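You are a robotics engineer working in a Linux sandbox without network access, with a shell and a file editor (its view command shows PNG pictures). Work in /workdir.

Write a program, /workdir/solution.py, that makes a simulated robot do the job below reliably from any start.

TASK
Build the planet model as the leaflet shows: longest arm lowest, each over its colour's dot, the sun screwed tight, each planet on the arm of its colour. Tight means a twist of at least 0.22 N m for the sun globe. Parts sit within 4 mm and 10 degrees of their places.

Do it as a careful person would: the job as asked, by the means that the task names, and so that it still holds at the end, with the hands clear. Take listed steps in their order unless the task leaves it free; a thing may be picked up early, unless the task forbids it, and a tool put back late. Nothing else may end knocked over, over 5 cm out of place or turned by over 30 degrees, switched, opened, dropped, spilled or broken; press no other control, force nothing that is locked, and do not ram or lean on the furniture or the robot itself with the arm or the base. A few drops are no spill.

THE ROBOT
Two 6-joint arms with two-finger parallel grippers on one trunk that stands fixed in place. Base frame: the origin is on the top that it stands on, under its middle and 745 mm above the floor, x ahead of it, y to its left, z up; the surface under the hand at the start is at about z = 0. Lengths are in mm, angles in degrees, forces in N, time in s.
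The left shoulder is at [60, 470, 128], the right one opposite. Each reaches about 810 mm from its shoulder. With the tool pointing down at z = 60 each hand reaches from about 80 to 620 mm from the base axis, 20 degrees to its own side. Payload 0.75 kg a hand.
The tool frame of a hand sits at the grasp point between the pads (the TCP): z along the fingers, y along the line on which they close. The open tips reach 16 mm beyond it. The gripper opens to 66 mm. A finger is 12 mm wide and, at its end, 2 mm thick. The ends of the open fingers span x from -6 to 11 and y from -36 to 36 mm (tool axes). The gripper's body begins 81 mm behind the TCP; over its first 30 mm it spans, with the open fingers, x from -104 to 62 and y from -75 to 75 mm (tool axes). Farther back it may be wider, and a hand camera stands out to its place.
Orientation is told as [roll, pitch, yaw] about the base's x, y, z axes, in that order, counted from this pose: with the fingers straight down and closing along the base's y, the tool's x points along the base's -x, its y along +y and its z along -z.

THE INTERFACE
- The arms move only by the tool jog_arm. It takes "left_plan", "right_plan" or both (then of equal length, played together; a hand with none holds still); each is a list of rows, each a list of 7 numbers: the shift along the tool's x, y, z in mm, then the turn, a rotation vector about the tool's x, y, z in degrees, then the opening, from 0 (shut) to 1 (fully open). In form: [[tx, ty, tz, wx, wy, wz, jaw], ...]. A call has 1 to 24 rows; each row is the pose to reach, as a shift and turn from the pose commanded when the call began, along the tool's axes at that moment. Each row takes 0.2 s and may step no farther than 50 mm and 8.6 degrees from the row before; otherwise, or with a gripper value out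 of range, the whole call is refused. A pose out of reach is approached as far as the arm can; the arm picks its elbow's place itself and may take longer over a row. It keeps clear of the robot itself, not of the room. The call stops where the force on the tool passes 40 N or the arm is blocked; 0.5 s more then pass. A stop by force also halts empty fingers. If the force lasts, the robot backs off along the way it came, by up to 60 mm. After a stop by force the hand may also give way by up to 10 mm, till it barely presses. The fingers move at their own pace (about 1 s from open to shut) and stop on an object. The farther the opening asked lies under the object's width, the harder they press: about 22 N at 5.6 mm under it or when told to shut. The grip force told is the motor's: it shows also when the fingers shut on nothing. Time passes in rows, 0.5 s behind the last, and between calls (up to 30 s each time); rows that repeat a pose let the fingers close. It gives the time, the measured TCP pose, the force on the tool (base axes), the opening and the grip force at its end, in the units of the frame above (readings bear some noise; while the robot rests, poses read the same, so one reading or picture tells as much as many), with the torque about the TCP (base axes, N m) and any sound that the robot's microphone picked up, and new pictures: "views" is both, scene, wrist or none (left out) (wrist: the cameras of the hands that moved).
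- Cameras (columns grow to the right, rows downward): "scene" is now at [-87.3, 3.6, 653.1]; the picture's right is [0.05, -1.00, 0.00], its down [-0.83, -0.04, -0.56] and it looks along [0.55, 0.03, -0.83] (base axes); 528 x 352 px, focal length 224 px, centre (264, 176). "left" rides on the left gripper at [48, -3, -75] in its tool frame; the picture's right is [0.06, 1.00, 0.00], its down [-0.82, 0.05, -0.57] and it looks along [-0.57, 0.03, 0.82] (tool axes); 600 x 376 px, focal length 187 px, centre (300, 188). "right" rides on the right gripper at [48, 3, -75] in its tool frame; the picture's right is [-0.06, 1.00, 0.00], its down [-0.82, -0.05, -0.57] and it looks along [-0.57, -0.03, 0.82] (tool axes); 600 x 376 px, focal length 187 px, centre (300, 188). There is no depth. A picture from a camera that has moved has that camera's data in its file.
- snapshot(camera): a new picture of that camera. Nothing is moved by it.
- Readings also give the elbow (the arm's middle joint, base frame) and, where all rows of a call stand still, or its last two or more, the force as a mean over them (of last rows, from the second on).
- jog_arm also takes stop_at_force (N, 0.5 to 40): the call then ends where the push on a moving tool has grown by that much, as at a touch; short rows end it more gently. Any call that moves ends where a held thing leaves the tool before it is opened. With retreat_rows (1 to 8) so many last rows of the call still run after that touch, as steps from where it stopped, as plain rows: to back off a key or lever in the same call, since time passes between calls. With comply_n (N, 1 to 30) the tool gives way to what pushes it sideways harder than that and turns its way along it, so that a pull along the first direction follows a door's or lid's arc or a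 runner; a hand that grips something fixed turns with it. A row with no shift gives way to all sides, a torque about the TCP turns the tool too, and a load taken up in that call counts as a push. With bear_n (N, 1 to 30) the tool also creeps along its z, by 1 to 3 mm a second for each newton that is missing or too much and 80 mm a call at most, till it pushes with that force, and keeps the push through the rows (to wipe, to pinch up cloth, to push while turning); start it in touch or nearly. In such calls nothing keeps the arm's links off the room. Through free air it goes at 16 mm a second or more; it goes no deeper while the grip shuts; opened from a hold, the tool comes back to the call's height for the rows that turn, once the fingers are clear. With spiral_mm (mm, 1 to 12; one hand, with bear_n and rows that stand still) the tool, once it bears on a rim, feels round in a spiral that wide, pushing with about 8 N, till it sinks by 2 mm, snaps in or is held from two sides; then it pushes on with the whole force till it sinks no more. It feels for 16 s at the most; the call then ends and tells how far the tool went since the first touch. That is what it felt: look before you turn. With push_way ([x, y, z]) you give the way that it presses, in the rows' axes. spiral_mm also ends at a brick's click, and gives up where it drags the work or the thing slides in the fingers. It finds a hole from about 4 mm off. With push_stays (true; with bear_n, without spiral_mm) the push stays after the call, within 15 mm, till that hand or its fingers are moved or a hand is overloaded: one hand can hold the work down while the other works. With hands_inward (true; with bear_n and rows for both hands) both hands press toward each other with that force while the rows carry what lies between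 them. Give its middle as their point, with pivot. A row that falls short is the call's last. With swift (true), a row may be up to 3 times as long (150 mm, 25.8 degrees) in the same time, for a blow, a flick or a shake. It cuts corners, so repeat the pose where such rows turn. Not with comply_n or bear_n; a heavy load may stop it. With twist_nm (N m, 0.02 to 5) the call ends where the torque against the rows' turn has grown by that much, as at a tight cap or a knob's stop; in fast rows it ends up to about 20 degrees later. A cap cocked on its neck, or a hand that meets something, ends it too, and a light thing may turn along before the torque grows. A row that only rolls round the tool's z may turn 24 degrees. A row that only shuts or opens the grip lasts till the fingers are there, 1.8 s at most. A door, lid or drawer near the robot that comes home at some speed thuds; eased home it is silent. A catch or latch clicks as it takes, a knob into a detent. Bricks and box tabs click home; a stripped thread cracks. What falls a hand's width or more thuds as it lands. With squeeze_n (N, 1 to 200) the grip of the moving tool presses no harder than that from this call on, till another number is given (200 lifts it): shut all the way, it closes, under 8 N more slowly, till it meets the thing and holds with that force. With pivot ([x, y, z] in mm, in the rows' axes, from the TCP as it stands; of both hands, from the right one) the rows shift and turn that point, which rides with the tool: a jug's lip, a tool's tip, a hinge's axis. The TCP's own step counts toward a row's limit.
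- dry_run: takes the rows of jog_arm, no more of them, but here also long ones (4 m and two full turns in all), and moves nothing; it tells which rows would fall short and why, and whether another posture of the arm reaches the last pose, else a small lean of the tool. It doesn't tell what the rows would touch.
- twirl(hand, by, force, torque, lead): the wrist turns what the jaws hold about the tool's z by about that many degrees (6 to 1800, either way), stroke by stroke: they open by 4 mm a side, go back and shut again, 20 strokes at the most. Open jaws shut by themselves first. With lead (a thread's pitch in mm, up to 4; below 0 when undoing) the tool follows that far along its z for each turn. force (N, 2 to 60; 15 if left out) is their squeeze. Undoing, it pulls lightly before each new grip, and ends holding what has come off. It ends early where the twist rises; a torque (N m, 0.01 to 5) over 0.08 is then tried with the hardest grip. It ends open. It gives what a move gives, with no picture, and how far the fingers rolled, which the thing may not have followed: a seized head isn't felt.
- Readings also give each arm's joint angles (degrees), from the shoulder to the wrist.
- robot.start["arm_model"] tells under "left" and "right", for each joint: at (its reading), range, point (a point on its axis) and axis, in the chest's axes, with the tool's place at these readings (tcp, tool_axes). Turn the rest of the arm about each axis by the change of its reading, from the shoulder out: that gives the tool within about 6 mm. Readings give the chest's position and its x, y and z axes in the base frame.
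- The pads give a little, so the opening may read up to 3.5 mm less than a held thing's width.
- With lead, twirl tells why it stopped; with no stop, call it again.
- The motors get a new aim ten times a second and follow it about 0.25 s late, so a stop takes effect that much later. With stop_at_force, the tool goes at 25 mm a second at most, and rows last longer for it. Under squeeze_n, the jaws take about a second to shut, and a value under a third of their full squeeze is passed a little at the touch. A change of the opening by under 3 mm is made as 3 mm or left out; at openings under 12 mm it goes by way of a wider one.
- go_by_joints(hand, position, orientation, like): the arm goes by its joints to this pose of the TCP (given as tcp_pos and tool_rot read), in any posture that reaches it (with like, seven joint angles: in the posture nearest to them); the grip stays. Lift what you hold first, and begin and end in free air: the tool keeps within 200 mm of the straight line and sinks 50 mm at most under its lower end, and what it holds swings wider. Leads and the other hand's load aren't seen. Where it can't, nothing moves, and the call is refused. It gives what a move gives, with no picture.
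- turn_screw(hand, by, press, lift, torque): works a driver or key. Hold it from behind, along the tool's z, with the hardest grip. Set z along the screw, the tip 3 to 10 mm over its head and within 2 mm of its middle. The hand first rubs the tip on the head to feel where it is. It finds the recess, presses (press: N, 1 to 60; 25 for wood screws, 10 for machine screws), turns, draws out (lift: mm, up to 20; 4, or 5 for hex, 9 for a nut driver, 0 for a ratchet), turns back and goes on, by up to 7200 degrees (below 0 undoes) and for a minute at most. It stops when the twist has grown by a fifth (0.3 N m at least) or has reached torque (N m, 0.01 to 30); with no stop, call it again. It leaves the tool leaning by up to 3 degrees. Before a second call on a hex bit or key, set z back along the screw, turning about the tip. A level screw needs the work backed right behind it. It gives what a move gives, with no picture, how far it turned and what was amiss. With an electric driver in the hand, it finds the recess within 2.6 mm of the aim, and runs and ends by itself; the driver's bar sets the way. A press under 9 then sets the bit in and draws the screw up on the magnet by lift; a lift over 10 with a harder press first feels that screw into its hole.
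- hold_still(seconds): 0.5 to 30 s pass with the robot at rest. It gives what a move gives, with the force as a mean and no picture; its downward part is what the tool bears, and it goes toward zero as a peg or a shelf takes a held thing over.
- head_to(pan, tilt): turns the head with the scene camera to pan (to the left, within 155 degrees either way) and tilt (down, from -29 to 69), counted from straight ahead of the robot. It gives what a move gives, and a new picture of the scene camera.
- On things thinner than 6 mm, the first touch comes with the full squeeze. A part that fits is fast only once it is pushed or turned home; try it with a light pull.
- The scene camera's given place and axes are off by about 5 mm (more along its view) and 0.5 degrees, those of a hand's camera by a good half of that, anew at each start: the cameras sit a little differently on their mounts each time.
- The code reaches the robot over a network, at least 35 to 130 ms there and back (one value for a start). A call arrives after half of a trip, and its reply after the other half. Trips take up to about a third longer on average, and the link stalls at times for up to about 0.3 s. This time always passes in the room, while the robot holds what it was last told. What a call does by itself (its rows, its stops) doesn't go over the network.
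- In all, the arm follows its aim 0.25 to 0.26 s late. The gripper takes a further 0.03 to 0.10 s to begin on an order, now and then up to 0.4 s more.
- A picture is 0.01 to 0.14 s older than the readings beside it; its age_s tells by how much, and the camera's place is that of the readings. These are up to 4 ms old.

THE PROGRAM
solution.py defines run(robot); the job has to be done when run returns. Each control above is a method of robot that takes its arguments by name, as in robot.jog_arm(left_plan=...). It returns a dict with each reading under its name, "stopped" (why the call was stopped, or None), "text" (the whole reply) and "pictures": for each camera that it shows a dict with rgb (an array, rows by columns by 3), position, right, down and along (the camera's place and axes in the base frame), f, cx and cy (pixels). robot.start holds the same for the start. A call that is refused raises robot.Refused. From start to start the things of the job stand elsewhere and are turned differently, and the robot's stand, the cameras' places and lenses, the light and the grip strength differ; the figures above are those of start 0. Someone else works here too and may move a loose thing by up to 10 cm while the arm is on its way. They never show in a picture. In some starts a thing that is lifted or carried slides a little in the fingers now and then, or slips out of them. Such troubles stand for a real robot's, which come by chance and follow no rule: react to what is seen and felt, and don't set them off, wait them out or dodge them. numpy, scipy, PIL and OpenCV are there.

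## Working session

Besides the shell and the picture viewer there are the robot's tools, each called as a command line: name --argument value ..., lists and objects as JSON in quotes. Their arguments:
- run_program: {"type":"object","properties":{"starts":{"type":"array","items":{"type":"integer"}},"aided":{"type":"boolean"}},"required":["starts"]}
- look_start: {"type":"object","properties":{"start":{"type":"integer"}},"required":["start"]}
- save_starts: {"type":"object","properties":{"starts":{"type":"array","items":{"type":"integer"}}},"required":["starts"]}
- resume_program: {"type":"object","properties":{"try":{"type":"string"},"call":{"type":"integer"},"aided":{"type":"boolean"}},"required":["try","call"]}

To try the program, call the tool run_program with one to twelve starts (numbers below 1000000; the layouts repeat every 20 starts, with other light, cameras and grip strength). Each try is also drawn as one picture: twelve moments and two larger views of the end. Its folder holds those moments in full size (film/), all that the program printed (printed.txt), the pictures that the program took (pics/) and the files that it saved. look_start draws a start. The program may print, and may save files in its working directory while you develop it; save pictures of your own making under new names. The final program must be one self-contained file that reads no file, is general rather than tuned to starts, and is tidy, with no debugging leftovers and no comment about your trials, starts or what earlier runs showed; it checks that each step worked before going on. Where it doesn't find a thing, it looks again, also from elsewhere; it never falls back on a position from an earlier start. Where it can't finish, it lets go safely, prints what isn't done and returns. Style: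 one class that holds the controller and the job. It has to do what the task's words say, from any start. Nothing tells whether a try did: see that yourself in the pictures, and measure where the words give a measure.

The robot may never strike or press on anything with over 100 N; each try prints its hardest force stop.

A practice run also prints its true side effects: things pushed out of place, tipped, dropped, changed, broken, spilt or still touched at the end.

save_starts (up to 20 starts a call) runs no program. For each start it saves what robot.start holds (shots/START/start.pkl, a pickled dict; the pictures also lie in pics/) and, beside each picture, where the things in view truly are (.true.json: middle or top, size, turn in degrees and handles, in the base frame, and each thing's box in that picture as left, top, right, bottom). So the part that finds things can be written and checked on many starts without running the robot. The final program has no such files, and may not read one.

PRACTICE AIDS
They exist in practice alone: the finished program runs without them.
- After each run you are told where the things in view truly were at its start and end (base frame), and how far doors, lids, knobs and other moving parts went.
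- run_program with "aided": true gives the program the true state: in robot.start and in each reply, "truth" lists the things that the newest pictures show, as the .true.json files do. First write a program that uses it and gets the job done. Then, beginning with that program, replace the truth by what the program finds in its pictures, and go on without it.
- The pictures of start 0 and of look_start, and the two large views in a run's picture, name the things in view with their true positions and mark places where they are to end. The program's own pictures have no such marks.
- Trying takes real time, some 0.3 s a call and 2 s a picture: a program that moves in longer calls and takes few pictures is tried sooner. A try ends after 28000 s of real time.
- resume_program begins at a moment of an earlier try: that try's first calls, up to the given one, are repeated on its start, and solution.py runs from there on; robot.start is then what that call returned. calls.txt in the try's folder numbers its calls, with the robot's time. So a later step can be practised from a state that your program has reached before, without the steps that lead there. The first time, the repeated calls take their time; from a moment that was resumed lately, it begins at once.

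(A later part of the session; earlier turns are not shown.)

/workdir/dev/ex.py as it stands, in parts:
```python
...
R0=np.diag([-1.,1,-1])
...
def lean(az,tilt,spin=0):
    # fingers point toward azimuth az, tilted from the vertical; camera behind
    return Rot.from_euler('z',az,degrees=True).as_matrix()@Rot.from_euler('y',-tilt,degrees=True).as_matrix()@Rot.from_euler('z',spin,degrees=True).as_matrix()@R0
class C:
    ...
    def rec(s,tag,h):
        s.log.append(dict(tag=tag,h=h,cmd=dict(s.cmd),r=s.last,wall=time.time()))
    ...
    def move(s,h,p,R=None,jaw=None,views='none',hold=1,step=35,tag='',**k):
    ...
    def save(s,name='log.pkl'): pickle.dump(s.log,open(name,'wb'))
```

View /workdir/tmp/a.png

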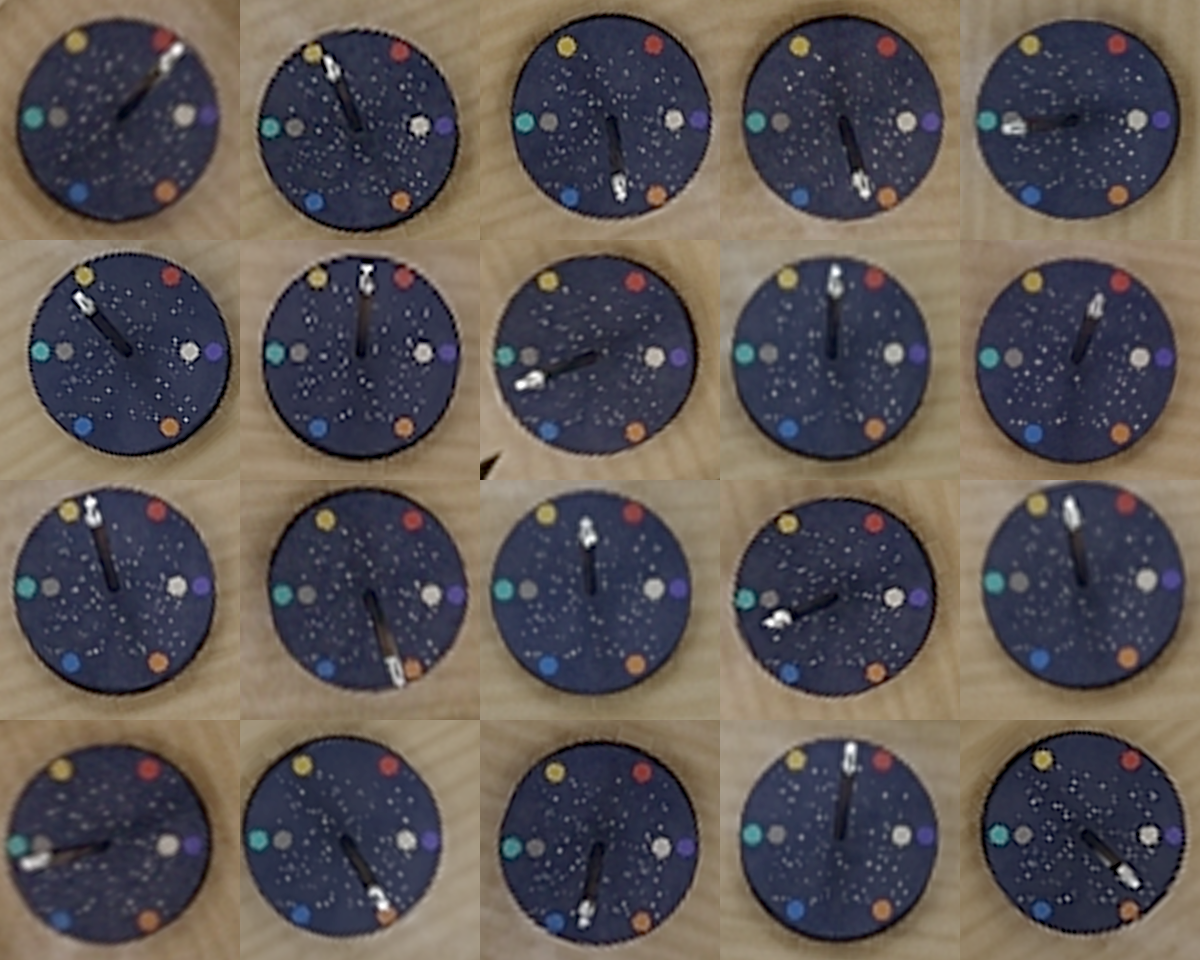

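```bash
cd /workdir; cat > dev/vis0.py <<'E'
import numpy as np,cv2,pickle
from scipy.spatial.transform import Rotation as Rot
from scipy.optimize import least_squares
from scipy import ndimage as ndi
np.set_printoptions(precision=2,suppress=True,linewidth=200)
def T(R,p):
    M=np.eye(4);M[:3,:3]=R;M[:3,3]=p;return M
inv=np.linalg.inv
def camT(p): return T(Rot.from_matrix(np.array([p['right'],p['down'],p['along']]).T).as_matrix(),p['position'])
def proj(p,M,X):
    Y=X@M[:3,:3].T+M[:3,3]
    return Y[...,:2]/Y[...,2:]*p['f']+[p['cx']-.5,p['cy']-.5]
def back(p,M,uv,z):
    C=inv(M); d=np.c_[(uv-[p['cx']-.5,p['cy']-.5])/p['f'],np.ones(len(uv))]@C[:3,:3].T
    return C[:3,3]+d*((z-C[2,3])/d[:,2])[:,None]
def pert(v): return T(Rot.from_rotvec(v[3:6],degrees=True).as_matrix(),v[:3])
DOT={'purple':(86,0),'white':(62,0),'red':(86,60),'yellow':(86,120),'teal':(86,180),'grey':(62,180),'blue':(86,240),'orange':(86,300)}
DX=np.array([[r*np.cos(np.radians(a)),r*np.sin(np.radians(a)),12] for r,a in DOT.values()])
def rectify(p,M,z=12,half=115,res=.5):
    g=np.mgrid[-half:half:res,-half:half:res]; X=np.stack([g[1],-g[0],0*g[0]+z],-1)
    uv=proj(p,M,X).astype('f'); return cv2.remap(p['rgb'],uv[...,0],uv[...,1],cv2.INTER_CUBIC)
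def blobs(p):
    im=p['rgb'].astype('f'); s=cv2.GaussianBlur(im,(0,0),1.0)
    navy=(s[...,2]>s[...,0]*1.25+2)&(s.max(2)<75)&(s[...,2]>18)
    lab,n=ndi.label(ndi.binary_closing(navy,iterations=1)); k=np.argmax(np.bincount(lab.ravel())[1:])+1
    m=lab==k; col=np.median(im[m],0)
    hull=np.zeros(m.shape,'u1'); cv2.fillConvexPoly(hull,cv2.convexHull(np.argwhere(m)[:,::-1].astype('i4')),1)
    d=np.linalg.norm(im-col,axis=2)*hull
    lab,n=ndi.label(d>22); out=[]
    for i,sl in enumerate(ndi.find_objects(lab)):
        mm=lab==i+1
        if mm.sum()<2: continue
        mm=ndi.binary_dilation(mm); w=np.clip(d*mm-8,0,None); w=np.minimum(w,np.percentile(w[lab==i+1],60)) if mm.sum()>60 else w
        c=ndi.center_of_mass(w)[::-1]; out.append([*c,(lab==i+1).sum(),*np.median(im[lab==i+1],0)])
    return np.array(out),hull
E
cat > tmp/an2.py <<'E'
import sys; sys.path.insert(0,'dev')
from vis0 import *
res=[]
for run in ('004_start0','004_start5'):
  L=pickle.load(open(f'runs/{run}/log.pkl','rb'))
  t=L[0]['r']['truth'][0]; B=T(Rot.from_euler('z',t['yaw'],degrees=True).as_matrix(),t['centre'][:2]+[0])
  for e in L[1:]:
    p=e['r'].get('pictures',{}).get('left')
    if not p: continue
    M0=inv(camT(p))@B
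    b,hull=blobs(p); big=b[b[:,2]>45]
    best=None
    for dx in range(-30,31,10):
      for dy in range(-30,31,10):
        M=M0@pert([dx,dy,0,0,0,0])
        for it in range(3):
            uv=proj(p,M,DX); D=np.linalg.norm(uv[:,None]-big[None,:,:2],axis=2); j=D.argmin(1); ok=D.min(1)<[12,6,2][it]
            if ok.sum()<4: break
            r=least_squares(lambda v:np.r_[(proj(p,M@pert(v),DX[ok])-big[j[ok],:2]).ravel(),v*.01],np.zeros(6),loss='soft_l1'); M=M@pert(r.x)
        else:
            sc=ok.sum()-r.cost
            if best is None or sc>best[0]: best=(sc,M,ok.sum(),r.cost)
    if best is None: print('fail');continue
    M=best[1]; C=B@inv(M); Cr=camT(p)
    print(e['tag'],best[2],round(best[3],2),C[:3,3]-Cr[:3,3],Rot.from_matrix(C[:3,:3]@Cr[:3,:3].T).as_rotvec(degrees=True))
    res.append(dict(p=p,M=M,b=b,e=e,B=B,run=run,start=L[0]['r']))
pickle.dump(res,open('tmp/res.pkl','wb'))
ims=[rectify(r['p'],r['M']) for r in res]
cv2.imwrite('tmp/a.png',(255*(np.hstack([np.median([i for i,r in zip(ims,res) if r['run']==k],0) for k in ('004_start0','004_start5')])[...,::-1]/255)**.7).astype('u1'))
E
python3 tmp/an2.py
```

```text
 5 0.1 [-3.    7.38 -4.49] [-1.81  1.36  3.05]
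ax0 6 0.14 [-3.95  7.28 -4.62] [-1.82  1.14  3.12]
ax0 6 0.36 [-3.63  7.27 -4.41] [-1.8   1.12  3.08]
ax0 6 1.4 [-3.34  7.48 -4.37] [-1.79  1.12  3.23]
ax0 6 0.06 [-3.75  6.7  -4.7 ] [-1.67  1.09  3.11]
ax1 6 0.15 [-3.19  7.24 -4.32] [-1.8   1.18  3.16]
ax1 6 0.13 [-3.67  7.02 -4.55] [-1.71  1.17  3.06]
ax1 5 0.1 [-3.18  7.07 -4.43] [-1.74  1.29  3.09]
ax1 6 0.16 [-3.36  7.1  -4.45] [-1.74  1.18  3.1 ]
ax2 6 0.1 [-3.03  6.93 -4.16] [-1.67  1.16  3.09]
ax2 6 0.48 [-3.63  7.12 -4.27] [-1.73  1.19  3.11]
ax2 6 1.47 [-4.49  7.09 -4.51] [-1.73  0.95  3.15]
ax2 6 0.09 [-3.19  6.59 -4.37] [-1.65  1.14  3.15]
rot0 6 0.1 [-2.92  6.58 -4.08] [-1.46  1.24  3.15]
rot0 6 0.09 [-3.62  6.4  -4.46] [-1.78  1.09  3.12]
rot1 6 0.13 [-3.21  6.95 -3.94] [-1.65  1.15  3.07]
rot1 5 0.08 [-3.2   7.29 -4.91] [-1.91  1.39  3.14]
rot2 6 0.12 [-3.16  7.26 -4.5 ] [-1.77  1.23  3.18]
rot2 6 0.16 [-3.58  6.43 -4.09] [-1.65  1.27  3.1 ]
spin 7 0.52 [ 6.99  3.85 -3.97] [-2.04  1.98  3.01]
spin 7 0.19 [ 2.7   8.57 -5.71] [-2.2   1.51  3.12]
spin 6 1.41 [-4.25  7.48 -4.55] [-1.82  1.07  3.11]
spin 7 0.11 [-6.01  0.1  -2.71] [-1.03  1.22  3.19]
spin 8 0.08 [-3.44 -4.96 -1.86] [-0.89  1.4   3.09]
side 4 0.14 [-20.94 -17.52  -1.45] [ 2.57 -0.76  8.37]
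side 4 1.32 [-6.1   5.6  -9.04] [-2.4   0.96  3.88]
side 4 0.11 [-15.8   -9.49  -3.46] [ 1.41 -0.29  7.97]
fail
side 5 0.87 [ 1.8   8.75 -2.12] [-2.23  3.29  2.66]
jaw 6 0.54 [-5.6  11.84 -5.72] [-3.11  0.58  3.28]
jaw 5 0.01 [-3.98  5.69 -4.  ] [-1.35  1.07  3.3 ]
jaw 7 1.08 [-4.42 10.49 -5.1 ] [-2.69  0.93  3.29]
jaw 6 0.09 [-4.33  7.13 -4.45] [-1.76  0.98  3.23]
 7 0.01 [ 4.68  7.23 -5.63] [0.04 2.92 0.86]
ax0 7 0.03 [ 4.34  7.44 -6.01] [-0.11  2.87  0.86]
ax0 7 0.02 [ 4.46  6.8  -5.47] [0.07 2.92 0.93]
ax0 7 0.05 [ 5.72  7.84 -5.26] [-0.09  3.17  0.89]
ax0 7 0.01 [ 4.27  7.19 -5.55] [-0.    2.88  0.91]
ax1 7 0.36 [ 6.8  10.03 -6.4 ] [-0.8   3.51  0.85]
ax1 7 0.02 [ 4.26  6.99 -5.59] [0.   2.83 0.88]
ax1 7 0.03 [ 4.84  7.2  -5.51] [0.07 2.95 0.89]
ax1 7 0.02 [ 4.62  7.12 -5.46] [0.01 2.91 0.95]
ax2 7 0.02 [ 4.9   7.65 -5.58] [-0.08  3.01  0.87]
ax2 7 0.01 [ 5.4   7.45 -5.56] [-0.01  3.08  0.9 ]
ax2 7 0.01 [ 4.95  7.29 -5.56] [-0.    2.97  0.97]
ax2 7 0.02 [ 4.67  7.33 -5.43] [-0.01  2.96  0.94]
rot0 7 0.01 [ 4.56  6.88 -5.35] [-0.17  3.    0.8 ]
rot0 7 0.02 [ 4.55  7.59 -5.7 ] [0.17 2.78 1.11]
rot1 7 0.01 [ 4.41  6.95 -5.17] [0.07 2.89 0.84]
rot1 7 0.02 [ 4.25  6.92 -5.78] [0.13 2.84 0.98]
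rot2 7 0.03 [ 4.57  7.1  -5.88] [-0.03  2.94  0.94]
rot2 7 0.01 [ 4.06  6.86 -5.39] [0.08 2.79 0.92]
spin 8 1.81 [ 5.71 10.45 -9.83] [-0.52  3.29  0.78]
spin 6 0.21 [ 4.59  7.7  -8.06] [-0.04  3.09  0.85]
spin 7 0.02 [ 4.12  6.69 -5.41] [0.12 2.85 0.96]
spin 7 0.01 [ 4.36  6.23 -4.74] [0.35 2.69 1.01]
spin 6 0.01 [ 5.08  6.02 -6.46] [0.71 2.8  0.96]
side 6 0.02 [ 5.07  5.72 -7.45] [0.29 2.69 1.46]
side 5 1.24 [ 2.6   2.77 -4.59] [1.39 2.39 2.4 ]
side 4 0.03 [-19.5   12.89  18.65] [ 4.92 -4.09  5.91]
fail
fail
jaw 4 0.0 [ 3.21  7.93 -5.82] [-0.28  2.68  1.01]
jaw 5 0.03 [ 3.49  7.72 -5.78] [-0.22  2.77  1.05]
jaw 7 0.01 [ 3.97  7.14 -5.6 ] [-0.06  2.9   1.01]
jaw 7 0.01 [ 3.95  7.08 -5.6 ] [-0.04  2.89  1.01]
```

View /workdir/tmp/a.png

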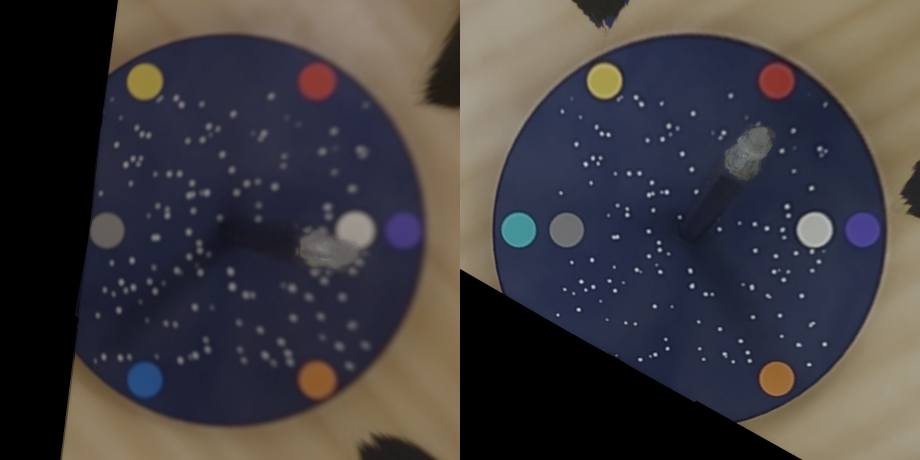

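```bash
cd /workdir; cat > solution.py <<'E'
import sys; sys.path.insert(0,'/workdir/dev')
from ex import *
def run(robot):
    c=C(robot)
    B=np.array(robot.start['truth'][0]['centre']); B[2]=0
    rng=np.random.default_rng(1)
    for h,sy in (('left',470),('right',-470)):
        S=np.array([60,sy,0.])
        home=np.array([330,sy*0.85,300.])
        r=robot.go_by_joints(hand=h,position=home.tolist(),orientation=[0,0,0]); print(r['text'])
        c.last=r; c.cmd[h]=(home,R0); c.rec('home',h)
        n=0
        while n<22:
            # camera looks at the base from somewhere
            P=B+[rng.uniform(-170,120),np.sign(sy)*rng.uniform(-30,260),rng.uniform(165,260)]
            if P[0]<170 or P[0]>440: continue
            d=B-P; az=np.degrees(np.arctan2(d[1],d[0]))+rng.uniform(-20,20)
            el=np.degrees(np.arctan2(np.hypot(d[0],d[1])+45,P[2]+70))
            tilt=el-rng.uniform(5,22)
            R=Rot.from_rotvec(rng.normal(0,6,3),degrees=True).as_matrix()@lean(az,tilt)
            w=P-R[:,2]*200-S-[0,0,128]
            if np.linalg.norm(w)>580 or abs(az)>150: continue
            c.move(h,P,R,views='wrist',tag='cal'); n+=1
        c.move(h,home,R0)
    c.save()
E
```

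```text
(no output)
```

run_program --starts '[1,5,9,13]' --aided true

```text
start 1: the program ran to its end; ended at 110 s after 48 calls; force stops 0; side effects: none; picture: runs/005_start1/film.png
truly, at the start (base frame, mm): planet model base middle [284.0, 14.0, 60.0], turned -110.0 degrees; purple planet arm middle [270.0, 298.0, 55.0], turned -2.0 degrees; neptune globe middle [445.0, -184.0, 19.0], turned -119.0 degrees; teal planet arm middle [266.0, 414.0, 50.0], turned -2.0 degrees; uranus globe middle [195.0, -232.0, 18.0], turned 29.0 degrees; yellow planet arm middle [252.0, 241.0, 44.0], turned -2.0 degrees; saturn globe middle [340.0, -315.0, 33.0], turned 180.0 degrees; orange planet arm middle [248.0, 357.0, 39.0], turned -2.0 degrees; jupiter globe middle [459.0, -245.0, 34.0], turned 70.0 degrees; red planet arm middle [414.0, 352.0, 33.0], turned 178.0 degrees; mars globe middle [238.0, -357.0, 23.0], turned 170.0 degrees; blue planet arm middle [417.0, 236.0, 28.0], turned 178.0 degrees; earth globe middle [386.0, -219.0, 25.0], turned -158.0 degrees; white planet arm middle [429.0, 409.0, 22.0], turned 178.0 degrees; venus globe middle [291.0, -371.0, 25.0], turned -154.0 degrees; grey planet arm middle [432.0, 293.0, 17.0], turned 178.0 degrees
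truly, at the end (base frame, mm): planet model base middle [284.0, 14.0, 60.0], turned -110.0 degrees; purple planet arm middle [270.0, 298.0, 55.0], turned -2.0 degrees; neptune globe middle [445.0, -184.0, 19.0], turned -119.0 degrees; teal planet arm middle [266.0, 414.0, 50.0], turned -2.0 degrees; uranus globe middle [195.0, -232.0, 18.0], turned 29.0 degrees; yellow planet arm middle [252.0, 241.0, 44.0], turned -2.0 degrees; saturn globe middle [340.0, -315.0, 33.0], turned 180.0 degrees; orange planet arm middle [248.0, 357.0, 39.0], turned -2.0 degrees; jupiter globe middle [459.0, -245.0, 34.0], turned 70.0 degrees; red planet arm middle [414.0, 352.0, 33.0], turned 178.0 degrees; mars globe middle [238.0, -357.0, 23.0], turned 170.0 degrees; blue planet arm middle [417.0, 236.0, 28.0], turned 178.0 degrees; earth globe middle [386.0, -219.0, 25.0], turned -158.0 degrees; white planet arm middle [429.0, 409.0, 22.0], turned 178.0 degrees; venus globe middle [291.0, -371.0, 25.0], turned -154.0 degrees; grey planet arm middle [432.0, 293.0, 17.0], turned 178.0 degrees
5, 193.3] [-3.8, -10.2, 127.9] [-9.8, -16.5, -6.9] 66.0 None 57.7
cal right [212.    5.7 201.7] -> [213.5, 3.9, 193.8] [-4.5, -6.7, 2.8] [-4.7, -18.5, -7.0] 66.0 None 61.7
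cal right [ 348.2 -184.2  252. ] -> [346.7, -185.2, 245.7] [1.0, -23.9, 110.2] [-10.0, -5.8, -6.3] 66.0 None 65.3
cal right [ 393.7 -143.3  255. ] -> [394.3, -145.1, 247.0] [-0.8, -22.5, 120.3] [-12.6, -8.6, -7.5] 66.0 None 66.6
cal right [ 273.6 -117.6  212.4] -> [276.0, -117.1, 198.4] [-2.3, -15.1, 79.1] [6.7, 9.5, 3.6] 66.0 None 68.6
cal right [ 225.8 -118.5  223.9] -> [226.9, -117.5, 211.2] [1.3, -25.1, 64.6] [5.1, 8.7, 3.3] 66.0 None 70.0
cal right [184.6 -99.3 214.6] -> [183.1, -102.9, 207.7] [-7.9, -15.7, 51.7] [-1.4, -9.8, -5.0] 66.0 None 71.5
cal right [ 378.7 -105.4  193.8] -> [377.7, -107.9, 186.9] [-8.6, -18.2, 123.4] [-9.6, -8.4, -4.8] 66.0 None 74.1
cal right [ 354.  -191.7  252.8] -> [357.5, -190.5, 240.6] [-5.8, -34.2, 118.3] [9.8, 5.8, 2.7] 66.0 None 75.7
cal right [ 224.5 -151.9  184.4] -> [225.1, -153.3, 176.6] [14.3, -21.9, 48.4] [6.2, 8.2, 2.5] 66.0 None 78.2
cal right [ 314.5 -197.6  199. ] -> [312.0, -200.8, 193.8] [-6.0, -28.2, 121.7] [-8.5, -4.9, -4.2] 66.0 None 80.8
cal right [ 225.9 -134.   188.8] -> [224.4, -137.2, 182.9] [-1.4, -23.8, 60.1] [-2.8, -7.5, -5.0] 66.0 None 83.2
cal right [231.7 -42.9 242.3] -> [231.0, -44.2, 234.7] [-2.7, -10.8, 36.7] [-4.2, -12.9, -7.2] 66.0 None 84.9
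cal right [301.4 -36.8 232.6] -> [301.1, -37.1, 225.6] [-1.3, -3.0, 109.7] [-9.5, -15.5, -9.3] 66.0 None 87.7
cal right [189.6 -69.5 215.7] -> [191.6, -65.5, 201.6] [-0.8, -13.6, 24.3] [4.0, 12.7, 2.4] 66.0 None 90.8
cal right [ 300.5 -119.1  247.6] -> [301.0, -118.8, 232.8] [-0.3, -22.2, 80.8] [-4.6, -2.5, -6.7] 66.0 None 93.2
cal right [333.6 -46.6 199.3] -> [332.7, -49.0, 191.5] [-1.2, -2.1, 126.6] [-9.4, -16.0, -7.5] 66.0 None 95.5
cal right [228.4 -39.5 256.5] -> [231.5, -35.3, 238.0] [7.7, -7.4, 43.4] [6.6, 14.1, 6.4] 66.0 None 98.5
cal right [ 323.7 -189.5  190.8] -> [324.7, -188.2, 182.2] [2.2, -24.0, 107.9] [5.3, 5.1, 3.1] 66.0 None 101.1
cal right [372.6 -77.6 190.2] -> [371.4, -77.9, 183.7] [1.6, -19.2, 117.4] [-10.8, -11.6, -4.9] 66.0 None 102.7
cal right [ 204.2 -110.3  199.5] -> [204.6, -108.6, 189.7] [2.3, -32.5, 66.4] [5.0, 9.3, 1.6] 66.0 None 105.0
cal right [204.7 -30.  235.9] -> [205.0, -31.1, 228.8] [-10.3, -20.0, 33.8] [-2.1, -13.4, -6.7] 66.0 None 107.0
 right [ 330.  -399.5  300. ] -> [328.9, -398.7, 294.7] [-0.4, 0.6, 0.1] [-7.4, -0.8, -6.6] 66.0 None 110.2

start 5: the program ran to its end; ended at 107 s after 48 calls; force stops 0; side effects: none; picture: runs/005_start5/film.png
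truly, at the start (base frame, mm): planet model base middle [266.0, 121.0, 60.0], turned -116.0 degrees; purple planet arm middle [277.0, 426.0, 55.0], turned -2.0 degrees; neptune globe middle [440.0, -215.0, 29.0], turned 180.0 degrees; teal planet arm middle [274.0, 542.0, 50.0], turned -2.0 degrees; uranus globe middle [146.0, -215.0, 20.0], turned -24.0 degrees; yellow planet arm middle [258.0, 369.0, 44.0], turned -2.0 degrees; saturn globe middle [340.0, -215.0, 33.0], turned 180.0 degrees; orange planet arm middle [255.0, 485.0, 39.0], turned -2.0 degrees; jupiter globe middle [428.0, -86.0, 26.0], turned -2.0 degrees; red planet arm middle [421.0, 478.0, 33.0], turned 178.0 degrees; mars globe middle [144.0, -293.0, 15.0], turned -41.0 degrees; blue planet arm middle [395.0, 361.0, 28.0], turned -19.0 degrees; earth globe middle [340.0, -295.0, 27.0], turned 180.0 degrees; white planet arm middle [437.0, 535.0, 22.0], turned 178.0 degrees; venus globe middle [215.0, -314.0, 25.0], turned -129.0 degrees; grey planet arm middle [438.0, 419.0, 17.0], turned 178.0 degrees
truly, at the end (base frame, mm): planet model base middle [315.0, 56.0, 60.0], turned -116.0 degrees; purple planet arm middle [277.0, 426.0, 55.0], turned -2.0 degrees; neptune globe middle [440.0, -215.0, 29.0], turned 180.0 degrees; teal planet arm middle [274.0, 542.0, 50.0], turned -2.0 degrees; uranus globe middle [146.0, -215.0, 20.0], turned -24.0 degrees; yellow planet arm middle [258.0, 369.0, 44.0], turned -2.0 degrees; saturn globe middle [340.0, -215.0, 33.0], turned 180.0 degrees; orange planet arm middle [255.0, 485.0, 39.0], turned -2.0 degrees; jupiter globe middle [428.0, -86.0, 26.0], turned -2.0 degrees; red planet arm middle [421.0, 478.0, 33.0], turned 178.0 degrees; mars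 globe middle [144.0, -293.0, 15.0], turned -41.0 degrees; blue planet arm middle [395.0, 361.0, 28.0], turned -19.0 degrees; earth globe middle [340.0, -295.0, 27.0], turned 180.0 degrees; white planet arm middle [437.0, 535.0, 22.0], turned 178.0 degrees; venus globe middle [215.0, -314.0, 25.0], turned -129.0 degrees; grey planet arm middle [438.0, 419.0, 17.0], turned 178.0 degrees
ht [330.2 -77.2 252. ] -> [330.1, -81.3, 244.7] [0.9, -23.6, 110.0] [-8.7, -9.2, -3.8] 65.9 None 63.5
cal right [255.6 -10.6 212.4] -> [257.1, -13.9, 205.5] [-2.9, -15.8, 79.2] [-1.7, -8.4, -2.5] 65.9 None 65.3
cal right [207.8 -11.5 223.9] -> [209.3, -9.8, 204.0] [1.0, -24.3, 64.6] [5.3, 11.9, 3.2] 65.9 None 66.9
cal right [234.9  -5.9 185.3] -> [232.6, -6.4, 182.8] [1.1, -28.1, 82.0] [-0.4, 1.5, 4.9] 65.9 None 68.3
cal right [276.7   6.4 168.5] -> [275.7, 3.0, 162.2] [-8.0, -29.5, 116.0] [-6.8, -9.6, -1.2] 65.9 None 69.9
cal right [198.5  -6.6 205.6] -> [199.0, -9.3, 200.0] [2.6, -4.6, 38.5] [-3.9, -13.7, -5.1] 65.9 None 72.8
cal right [370.  -84.6 258.1] -> [369.6, -85.3, 250.7] [10.7, -28.9, 99.6] [-11.9, -8.6, -6.5] 65.9 None 75.4
cal right [ 207.4 -135.4  203.6] -> [208.5, -134.3, 193.0] [1.5, -32.2, 66.7] [4.9, 8.5, 2.6] 65.9 None 77.5
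cal right [ 370.7 -127.9  226.4] -> [368.9, -130.0, 221.3] [-10.1, -31.4, 105.8] [-8.5, -5.6, -3.9] 65.9 None 79.3
cal right [383.6 -59.7 247.5] -> [384.5, -62.8, 241.6] [4.6, -29.4, 98.7] [-11.6, -10.4, -6.2] 65.9 None 80.7
cal right [185.4   2.1 189.8] -> [186.0, -0.4, 182.1] [3.7, -22.6, 48.2] [-0.9, -6.2, -3.4] 65.9 None 83.0
cal right [233.1 -81.  226.1] -> [234.3, -80.0, 206.5] [11.2, -13.3, 80.7] [-0.5, 0.6, -5.7] 65.9 None 84.8
cal right [ 218.7 -115.1  246.3] -> [220.8, -113.7, 234.2] [-2.0, -35.2, 69.0] [5.5, 8.1, 3.4] 65.9 None 86.5
cal right [186.6  46.3 217.6] -> [187.6, 44.7, 211.3] [-6.4, -22.0, 61.6] [-0.7, -13.8, -5.0] 65.9 None 88.3
cal right [ 179.5 -128.2  190.1] -> [182.3, -126.2, 179.3] [11.1, -25.7, 78.7] [4.2, 9.9, 0.9] 65.9 None 90.3
cal right [205.2  18.6 249.7] -> [206.7, 17.0, 244.2] [4.0, -16.2, 51.1] [-3.0, -14.4, -6.9] 65.9 None 92.2
cal right [353.4 -61.7 203.8] -> [351.0, -61.9, 196.6] [2.3, -23.6, 118.7] [-10.9, -10.3, -5.2] 65.9 None 94.8
cal right [ 367.2 -110.6  232.9] -> [371.7, -108.2, 213.6] [4.8, -35.8, 117.8] [12.6, 9.1, 1.4] 65.9 None 96.1
cal right [308.3 -89.8 250. ] -> [311.2, -89.1, 227.0] [7.8, -13.2, 88.3] [0.9, 0.3, -6.5] 65.9 None 97.9
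cal right [ 319.4 -124.6  186.5] -> [318.0, -123.4, 171.6] [5.9, -43.3, 75.7] [8.1, 9.1, 0.9] 65.9 None 99.8
cal right [ 259.1 -111.7  246.9] -> [260.6, -112.4, 233.7] [-1.8, -30.0, 103.8] [-1.5, -2.0, -4.4] 65.9 None 101.4
cal right [179.8 -57.8 177.6] -> [179.7, -59.1, 178.6] [11.5, -28.3, 58.6] [1.5, -0.8, 4.6] 65.9 None 103.4
 right [ 330.  -399.5  300. ] -> [327.1, -397.7, 296.0] [-0.1, 0.5, 0.2] [-8.5, -1.1, -6.9] 65.9 None 106.7

start 9: the program ran to its end; ended at 95 s after 48 calls; force stops 0; side effects: none; picture: runs/005_start9/film.png
truly, at the start (base frame, mm): planet model base middle [244.0, -44.0, 60.0], turned -78.0 degrees; purple planet arm middle [104.0, 316.0, 47.0], turned -119.0 degrees; neptune globe middle [390.0, -293.0, 27.0], turned 61.0 degrees; teal planet arm middle [277.0, 362.0, 50.0], turned 0.0 degrees; uranus globe middle [181.0, -400.0, 20.0], turned 15.0 degrees; yellow planet arm middle [269.0, 188.0, 44.0], turned 0.0 degrees; saturn globe middle [369.0, -227.0, 23.0], turned -87.0 degrees; orange planet arm middle [254.0, 262.0, 39.0], turned -153.0 degrees; jupiter globe middle [487.0, -285.0, 34.0], turned -149.0 degrees; red planet arm middle [427.0, 304.0, 33.0], turned 180.0 degrees; mars globe middle [295.0, -470.0, 23.0], turned 84.0 degrees; blue planet arm middle [441.0, 158.0, 29.0], turned 124.0 degrees; earth globe middle [434.0, -323.0, 25.0], turned 6.0 degrees; white planet arm middle [440.0, 362.0, 22.0], turned 180.0 degrees; venus globe middle [261.0, -345.0, 25.0], turned 73.0 degrees; grey planet arm middle [447.0, 246.0, 17.0], turned 180.0 degrees
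truly, at the end (base frame, mm): planet model base middle [244.0, -44.0, 60.0], turned -78.0 degrees; purple planet arm middle [104.0, 316.0, 47.0], turned -119.0 degrees; neptune globe middle [390.0, -293.0, 27.0], turned 61.0 degrees; teal planet arm middle [277.0, 362.0, 50.0], turned 0.0 degrees; uranus globe middle [181.0, -400.0, 20.0], turned 15.0 degrees; yellow planet arm middle [269.0, 188.0, 44.0], turned 0.0 degrees; saturn globe middle [369.0, -227.0, 23.0], turned -87.0 degrees; orange planet arm middle [254.0, 262.0, 39.0], turned -153.0 degrees; jupiter globe middle [487.0, -285.0, 34.0], turned -149.0 degrees; red planet arm middle [427.0, 304.0, 33.0], turned 180.0 degrees; mars globe middle [295.0, -470.0, 23.0], turned 84.0 degrees; blue planet arm middle [441.0, 158.0, 29.0], turned 124.0 degrees; earth globe middle [434.0, -323.0, 25.0], turned 6.0 degrees; white planet arm middle [440.0, 362.0, 22.0], turned 180.0 degrees; venus globe middle [261.0, -345.0, 25.0], turned 73.0 degrees; grey planet arm middle [447.0, 246.0, 17.0], turned 180.0 degrees
-0.9, -33.9, 97.5] [-6.5, -5.1, -1.4] 66.1 None 51.9
cal right [ 339.4 -208.4  230.8] -> [340.1, -210.0, 213.8] [-4.7, -25.5, 107.8] [-0.8, -0.5, -7.4] 66.1 None 53.1
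cal right [ 348.6 -115.3  236.7] -> [348.7, -117.7, 230.3] [-4.0, -19.4, 133.3] [-11.1, -9.7, -6.6] 66.1 None 55.0
cal right [ 218.7 -137.1  219.7] -> [220.2, -134.8, 209.0] [-3.0, -8.3, 94.9] [6.5, 11.2, 4.2] 66.1 None 56.8
cal right [ 236.5 -193.9  188.8] -> [237.2, -191.9, 180.1] [8.8, -10.9, 77.5] [7.3, 8.8, 1.9] 66.1 None 58.2
cal right [ 217.3 -165.4  210.5] -> [218.7, -164.1, 201.5] [1.7, -17.8, 82.5] [6.2, 9.0, 4.0] 66.1 None 59.4
cal right [ 223.4 -102.1  181.6] -> [222.9, -104.7, 176.6] [1.7, 0.4, 72.3] [-5.8, -12.0, -4.9] 66.1 None 61.0
cal right [ 201.4 -197.4  201.2] -> [202.2, -196.5, 193.5] [2.8, -19.3, 84.8] [5.9, 9.4, 3.5] 66.1 None 62.6
cal right [ 315.6 -117.7  254.8] -> [315.5, -119.2, 249.3] [6.0, -3.3, 146.5] [-10.1, -13.3, -9.3] 66.1 None 65.2
cal right [252.  -86.6 174.5] -> [254.2, -86.6, 157.7] [8.4, -2.8, 102.9] [8.0, 12.5, 1.3] 66.1 None 67.2
cal right [ 352.9 -201.4  191.5] -> [350.3, -203.0, 181.6] [4.8, -24.5, 127.9] [-8.2, -3.5, -5.4] 66.1 None 69.1
cal right [ 175.8 -296.5  181.2] -> [176.2, -297.3, 179.5] [-5.5, -52.7, 70.0] [6.6, 3.0, 5.1] 66.1 None 71.8
cal right [ 284.7 -265.7  169.7] -> [282.3, -268.4, 165.4] [-6.6, -39.1, 116.6] [-8.9, -3.2, -3.7] 66.1 None 74.0
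cal right [222.9 -89.6 202.2] -> [221.4, -93.6, 196.3] [-1.3, -13.6, 72.9] [-3.7, -10.7, -5.6] 66.1 None 76.2
cal right [ 306.  -200.5  218.4] -> [303.6, -202.6, 213.1] [-5.8, -36.8, 128.4] [-8.8, -4.5, -5.4] 66.1 None 78.6
cal right [ 235.2 -180.4  177.5] -> [236.8, -180.6, 168.3] [-2.1, -16.7, 102.6] [7.3, 8.4, 2.4] 66.1 None 80.3
cal right [ 178.7 -174.6  253. ] -> [178.9, -175.5, 243.5] [-5.1, -18.9, 46.8] [0.2, -4.1, -6.1] 66.1 None 82.7
cal right [ 331.6 -276.7  250.9] -> [329.0, -277.8, 245.3] [3.2, -21.6, 96.6] [-8.8, -2.3, -7.2] 66.1 None 84.9
cal right [ 236.9 -239.6  253.3] -> [240.8, -240.9, 245.8] [1.7, -35.4, 102.8] [9.1, 3.7, 5.0] 66.1 None 86.3
cal right [ 290.4 -118.1  173.3] -> [288.6, -122.7, 167.4] [-7.2, -20.7, 123.1] [-7.1, -8.4, -2.8] 66.1 None 88.2
cal right [ 230.2 -271.4  234.7] -> [232.3, -269.4, 230.0] [-5.9, -20.6, 84.6] [7.3, 5.0, 4.3] 66.1 None 90.2
cal right [ 197.  -169.1  206.4] -> [194.9, -174.5, 200.2] [-9.0, -23.4, 86.2] [-2.7, -9.5, -4.2] 66.1 None 91.8
 right [ 330.  -399.5  300. ] -> [328.8, -400.1, 295.0] [-0.2, 0.5, 0.1] [-7.9, -1.2, -8.6] 66.1 None 94.8

start 13: the program ran to its end; ended at 96 s after 48 calls; force stops 0; side effects: none; picture: runs/005_start13/film.png
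truly, at the start (base frame, mm): planet model base middle [245.0, 75.0, 60.0], turned 168.0 degrees; purple planet arm middle [277.0, 344.0, 55.0], turned -3.0 degrees; neptune globe middle [383.0, -236.0, 27.0], turned -149.0 degrees; teal planet arm middle [275.0, 461.0, 50.0], turned -3.0 degrees; uranus globe middle [208.0, -375.0, 28.0], turned 55.0 degrees; yellow planet arm middle [258.0, 287.0, 44.0], turned -3.0 degrees; saturn globe middle [324.0, -132.0, 17.0], turned 170.0 degrees; orange planet arm middle [256.0, 404.0, 39.0], turned -3.0 degrees; jupiter globe middle [471.0, -194.0, 34.0], turned 154.0 degrees; red planet arm middle [422.0, 395.0, 33.0], turned 177.0 degrees; mars globe middle [245.0, -225.0, 23.0], turned 36.0 degrees; blue planet arm middle [414.0, 255.0, 28.0], turned -39.0 degrees; earth globe middle [340.0, -345.0, 27.0], turned 180.0 degrees; white planet arm middle [438.0, 452.0, 22.0], turned 177.0 degrees; venus globe middle [196.0, -184.0, 25.0], turned -159.0 degrees; grey planet arm middle [439.0, 336.0, 17.0], turned 177.0 degrees
truly, at the end (base frame, mm): planet model base middle [245.0, 75.0, 60.0], turned 168.0 degrees; purple planet arm middle [277.0, 344.0, 55.0], turned -3.0 degrees; neptune globe middle [383.0, -236.0, 27.0], turned -149.0 degrees; teal planet arm middle [275.0, 461.0, 50.0], turned -3.0 degrees; uranus globe middle [208.0, -375.0, 28.0], turned 55.0 degrees; yellow planet arm middle [258.0, 287.0, 44.0], turned -3.0 degrees; saturn globe middle [324.0, -132.0, 17.0], turned 170.0 degrees; orange planet arm middle [256.0, 404.0, 39.0], turned -3.0 degrees; jupiter globe middle [471.0, -194.0, 34.0], turned 154.0 degrees; red planet arm middle [422.0, 395.0, 33.0], turned 177.0 degrees; mars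 globe middle [245.0, -225.0, 23.0], turned 36.0 degrees; blue planet arm middle [414.0, 255.0, 28.0], turned -39.0 degrees; earth globe middle [340.0, -345.0, 27.0], turned 180.0 degrees; white planet arm middle [438.0, 452.0, 22.0], turned 177.0 degrees; venus globe middle [196.0, -184.0, 25.0], turned -159.0 degrees; grey planet arm middle [439.0, 336.0, 17.0], turned 177.0 degrees
[195.2 -29.3 249. ] -> [195.5, -32.3, 244.5] [-0.7, -13.9, 46.3] [-2.0, -10.2, -5.8] 66.0 None 55.2
cal right [ 354.3 -113.5  197.1] -> [351.8, -114.0, 192.3] [-7.6, -36.1, 106.0] [-7.1, -3.2, -1.0] 66.0 None 57.6
cal right [343.8 -75.5 176.1] -> [340.4, -78.5, 169.3] [-0.7, -33.7, 97.7] [-7.6, -7.1, -1.2] 66.0 None 58.8
cal right [340.4 -89.4 230.8] -> [341.4, -87.9, 208.5] [-4.9, -25.2, 107.3] [0.5, 0.0, -6.6] 66.0 None 60.0
cal right [219.7 -18.1 219.7] -> [221.4, -20.0, 212.7] [-3.6, -9.4, 95.3] [-3.9, -12.3, -5.9] 66.0 None 61.7
cal right [237.5 -74.9 188.8] -> [236.0, -73.6, 172.9] [9.0, -10.5, 77.5] [4.6, 11.4, 1.7] 66.0 None 63.1
cal right [218.3 -46.4 210.5] -> [218.1, -46.6, 188.7] [2.0, -16.3, 82.3] [0.9, 1.3, -4.8] 66.0 None 64.3
cal right [224.4  16.9 181.6] -> [225.1, 14.8, 173.1] [1.7, 0.4, 72.4] [-6.0, -15.2, -5.1] 66.0 None 65.7
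cal right [202.4 -78.4 201.2] -> [203.7, -75.4, 186.8] [2.8, -18.7, 85.0] [4.9, 9.6, 1.9] 66.0 None 67.2
cal right [353.9 -82.4 191.5] -> [353.6, -82.4, 184.9] [4.2, -24.6, 128.0] [-10.4, -9.7, -3.7] 66.0 None 69.2
cal right [ 176.8 -177.5  181.2] -> [176.6, -175.7, 175.4] [-6.3, -52.2, 70.4] [5.9, 8.7, 0.5] 66.0 None 71.9
cal right [ 285.7 -146.7  169.7] -> [282.8, -149.1, 164.9] [-6.6, -39.0, 117.0] [-7.2, -4.7, -3.0] 66.0 None 74.2
cal right [223.9  29.4 202.2] -> [223.4, 26.8, 193.2] [-1.2, -13.1, 73.1] [-3.9, -14.2, -4.5] 66.0 None 76.4
cal right [307.  -81.5 218.4] -> [308.0, -79.3, 205.3] [-4.7, -36.7, 127.6] [-1.3, 0.9, -2.7] 66.0 None 78.8
cal right [236.2 -61.4 177.5] -> [236.6, -61.2, 163.8] [-2.2, -16.3, 102.3] [5.3, 9.5, 1.8] 66.0 None 80.3
cal right [179.7 -55.6 253. ] -> [179.5, -57.3, 243.7] [-4.9, -19.2, 46.6] [0.4, -7.2, -5.8] 66.0 None 82.7
cal right [ 332.6 -157.7  250.9] -> [331.8, -158.5, 245.4] [3.2, -21.6, 96.9] [-8.3, -5.8, -6.1] 66.0 None 84.9
cal right [ 237.9 -120.6  253.3] -> [240.4, -118.5, 241.0] [2.0, -34.7, 102.7] [7.8, 7.5, 3.9] 66.0 None 86.2
cal right [291.4   0.9 173.3] -> [290.2, -1.6, 165.5] [-7.5, -20.6, 123.0] [-6.5, -10.4, -4.0] 66.0 None 88.0
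cal right [ 231.2 -152.4  234.7] -> [232.9, -148.8, 223.0] [-5.6, -20.3, 84.5] [5.7, 8.7, 1.2] 66.0 None 90.0
cal right [198.  -50.1 206.4] -> [197.4, -53.2, 200.0] [-9.0, -23.4, 85.9] [-1.7, -8.4, -1.1] 66.0 None 91.7
cal right [ 251.  -106.3  177.4] -> [249.2, -107.0, 171.0] [-8.7, -9.7, 84.0] [-5.4, -8.2, -3.5] 66.0 None 93.1
 right [ 330.  -399.5  300. ] -> [330.3, -398.2, 293.8] [-0.3, 0.9, 0.5] [-5.8, -0.3, -6.7] 66.0 None 96.0
```

```bash
cd /workdir; cat >> dev/vis0.py <<'E'
def sample(im,uv):
    s=uv.shape[:-1]; q=uv.reshape(-1,2)
    out=np.stack([ndi.map_coordinates(im[...,c],[q[:,1],q[:,0]],order=1,cval=np.nan) for c in range(im.shape[2])],-1)
    return out.reshape(*s,-1)
def dot_centres(p,M,DX=DX,R=9,reach=5):
    """edge-fitted centres of the dots in the plane (mm), returned as pixels"""
    im=p['rgb'].astype('f'); out=[]
    a=np.linspace(0,2*np.pi,24,endpoint=False); U=np.c_[np.cos(a),np.sin(a),0*a]; rr=np.arange(R-reach,R+reach+.01,.25)
    for i,X in enumerate(DX):
        X=X.copy(); ok=None
        for it in range(2):
            pr=sample(im,proj(p,M,X+rr[None,:,None]*U[:,None]))
            if np.isnan(pr).any(): ok=None;break
            c=np.median(pr[:,:3].reshape(-1,3),0); bg=np.median(pr[:,-8:-4].reshape(-1,3),0)
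            if np.linalg.norm(c-bg)<20: ok=None;break
            s=(pr-bg)@(c-bg)/((c-bg)@(c-bg))
            k=np.argmax(s<.5,1); ok=(k>2)&(k<len(rr)-7)
            k=np.clip(k,1,len(rr)-7); n=np.arange(24)
            r=rr[k]-.25*(.5-s[n,k])/(s[n,k-1]-s[n,k]+1e-9)
            ok&=(np.linalg.norm(pr[n,k+6]-bg,axis=1)<.3*np.linalg.norm(c-bg))
            if ok.sum()<12: ok=None;break
            A=np.c_[U[:,:2],np.ones(24)]
            for _ in range(3):
                x=np.linalg.lstsq(A[ok],r[ok],rcond=None)[0]; e=r-A@x; ok&=abs(e)<max(.35,2.5*np.median(abs(e[ok])))
            X[:2]+=x[:2]
        if ok is not None and ok.sum()>=16 and abs(x[2]-R)<1: out.append([i,*proj(p,M,X),x[2]])
    return np.array(out).reshape(-1,4)
def stars(p,M):
    g=p['rgb'].astype('f').mean(2); d=cv2.GaussianBlur(g,(0,0),1.0)-cv2.GaussianBlur(g,(0,0),2.2)
    bg=cv2.medianBlur(p['rgb'],9).astype('f')
    pk=(d==cv2.dilate(d,np.ones((3,3))))&(d>1.8)&(bg[...,2]>bg[...,0]*1.15)&(bg.max(2)<90)
    pk[[0,1,-1,-2]]=0;pk[:,[0,1,-1,-2]]=0
    y,x=np.nonzero(pk)
    dx=(d[y,x+1]-d[y,x-1])/2/(2*d[y,x]-d[y,x+1]-d[y,x-1]); dy=(d[y+1,x]-d[y-1,x])/2/(2*d[y,x]-d[y+1,x]-d[y-1,x])
    uv=np.c_[x+dx,y+dy]; X=back(p,M,uv,12); k=np.hypot(X[:,0],X[:,1])<95
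    return uv[k],X[k]
def pnp(p,M,X,uv,w=1,pw=.01):
    r=least_squares(lambda v:np.r_[((proj(p,M@pert(v),X)-uv)*w).ravel(),v*pw],np.zeros(6),loss='cauchy',f_scale=.3)
    return M@pert(r.x),r
def coarse(p,M0,rng=120):
    """disc place and turn by the dots' contrast in the rectified picture"""
    res=2.;half=rng+110
    im=rectify(p,M0,half=half,res=res).astype('f'); s=cv2.GaussianBlur(im,(0,0),1.5)
    navy=((s[...,2]>s[...,0]*1.2+1)&(s.max(2)<90)&(s[...,2]>18)).astype('f')
    wood=((s[...,0]>s[...,2]*1.2)&(s.max(2)>45)).astype('f')
    g=np.mgrid[-55:56,-55:56]*res; r=np.hypot(*g)
    sc=cv2.filter2D(navy-2*wood,-1,(r<97).astype('f'))+2*cv2.filter2D(wood-navy,-1,((r>101)&(r<110)).astype('f'))
    y,x=np.unravel_index(sc.argmax(),sc.shape); cx,cy=x*res-half,half-y*res
    col=np.array([[60,45,120],[170,165,150],[150,45,35],[160,140,50],[55,140,135],[100,95,90],[35,80,150],[165,95,45]],float)
    bg=np.median(s[navy>0],0); col=col/col.sum(1,keepdims=True)
    ch=s/(s.sum(2,keepdims=True)+1e-3); br=np.clip(np.linalg.norm(s-bg,axis=2)/40,0,1)*(s.max(2)>bg.max()*1.3)
    maps=[cv2.dilate((br*np.exp(-(np.linalg.norm(ch-c,axis=2)/.1)**2)).astype('f'),np.ones((3,3))) for c in col]
    best=(0,)
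    for a in range(0,360,2):
        P=DX@Rot.from_euler('z',a,degrees=True).as_matrix().T
        t=sum(np.roll(m,(int(round(q[1]/res)),-int(round(q[0]/res))),(0,1))[max(y-8,0):y+9,max(x-8,0):x+9] for m,q in zip(maps,P))
        t=cv2.GaussianBlur(t,(0,0),1)
        if t.max()>best[0]:
            yy,xx=np.unravel_index(t.argmax(),t.shape); best=(t.max(),a,(max(x-8,0)+xx)*res-half,half-(max(y-8,0)+yy)*res)
    return M0@pert([best[2],best[3],0,0,0,best[1]]),best
E
cat > tmp/an3.py <<'E'
import sys,glob; sys.path.insert(0,'dev')
from vis0 import *
res=[]
for run in ['004_start0','004_start5','005_start1','005_start5','005_start9','005_start13']:
  L=pickle.load(open(f'runs/{run}/log.pkl','rb'))
  t=L[0]['r']['truth'][0]; B=T(Rot.from_euler('z',t['yaw'],degrees=True).as_matrix(),t['centre'][:2]+[0]); nn=[]
  for e in L[1:]:
    p=e['r'].get('pictures',{}).get(e['h'])
    if not p: continue
    t=e['r']['truth'][0]; assert 'base' in t['name']; B=T(Rot.from_euler('z',t['yaw'],degrees=True).as_matrix(),t['centre'][:2]+[0])
    M,b=coarse(p,inv(camT(p))@B,40)
    for it in range(3):
        d=dot_centres(p,M,reach=[7,5,4][it])
        if len(d)<3: break
        M,r=pnp(p,M,DX[d[:,0].astype(int)],d[:,1:3],pw=.03)
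    nn.append(len(d))
    if len(d)>=3: res.append(dict(p=p,M=M,d=d,e=e,B=B,run=run,h=e['h'],start=L[0]['r'],st=stars(p,M)))
  print(run,nn)
pickle.dump(res,open('tmp/res.pkl','wb'))
print(np.mean(np.concatenate([r['d'][:,3] for r in res])))
E
time python3 tmp/an3.py
```

```text
004_start0 [6, 5, 6, 6, 6, 7, 6, 5, 6, 6, 6, 6, 6, 6, 5, 7, 5, 5, 6, 7, 7, 6, 7, 8, 3, 2, 2, 1, 4, 5, 5, 5, 5]
004_start5 [7, 7, 7, 7, 7, 6, 7, 7, 7, 7, 7, 7, 7, 7, 7, 7, 7, 7, 7, 6, 6, 7, 7, 6, 4, 4, 2, 1, 1, 5, 7, 6, 6]
005_start1 [6, 5, 8, 7, 7, 6, 6, 7, 5, 6, 8, 7, 5, 7, 7, 6, 5, 6, 6, 7, 7, 7, 7, 7, 7, 7, 6, 6, 8, 6, 7, 6, 6, 6, 8, 8, 8, 8, 6, 8, 7, 7, 7, 8]
005_start5 [8, 8, 7, 8, 7, 6, 8, 8, 2, 7, 7, 7, 5, 5, 5, 6, 1, 5, 5, 6, 7, 7, 8, 6, 8, 5, 5, 7, 8, 6, 8, 7, 7, 5, 6, 8, 3, 7, 8, 7, 7, 7, 7, 7]
005_start9 [0, 6, 5, 5, 6, 8, 8, 8, 8, 8, 7, 7, 3, 8, 1, 7, 5, 8, 5, 7, 6, 6, 7, 7, 8, 8, 7, 8, 7, 7, 8, 5, 2, 7, 6, 8, 6, 7, 6, 5, 6, 8, 7, 8]
005_start13 [6, 8, 7, 7, 8, 7, 7, 2, 8, 8, 6, 6, 5, 5, 7, 8, 5, 7, 8, 6, 7, 8, 7, 0, 0, 0, 8, 3, 7, 6, 1, 0, 2, 0, 8, 0, 2, 7, 0, 0, 0, 1, 7, 1]
8.776355152028286
real	0m22.757s
user	0m21.722s
sys	0m0.827s
```

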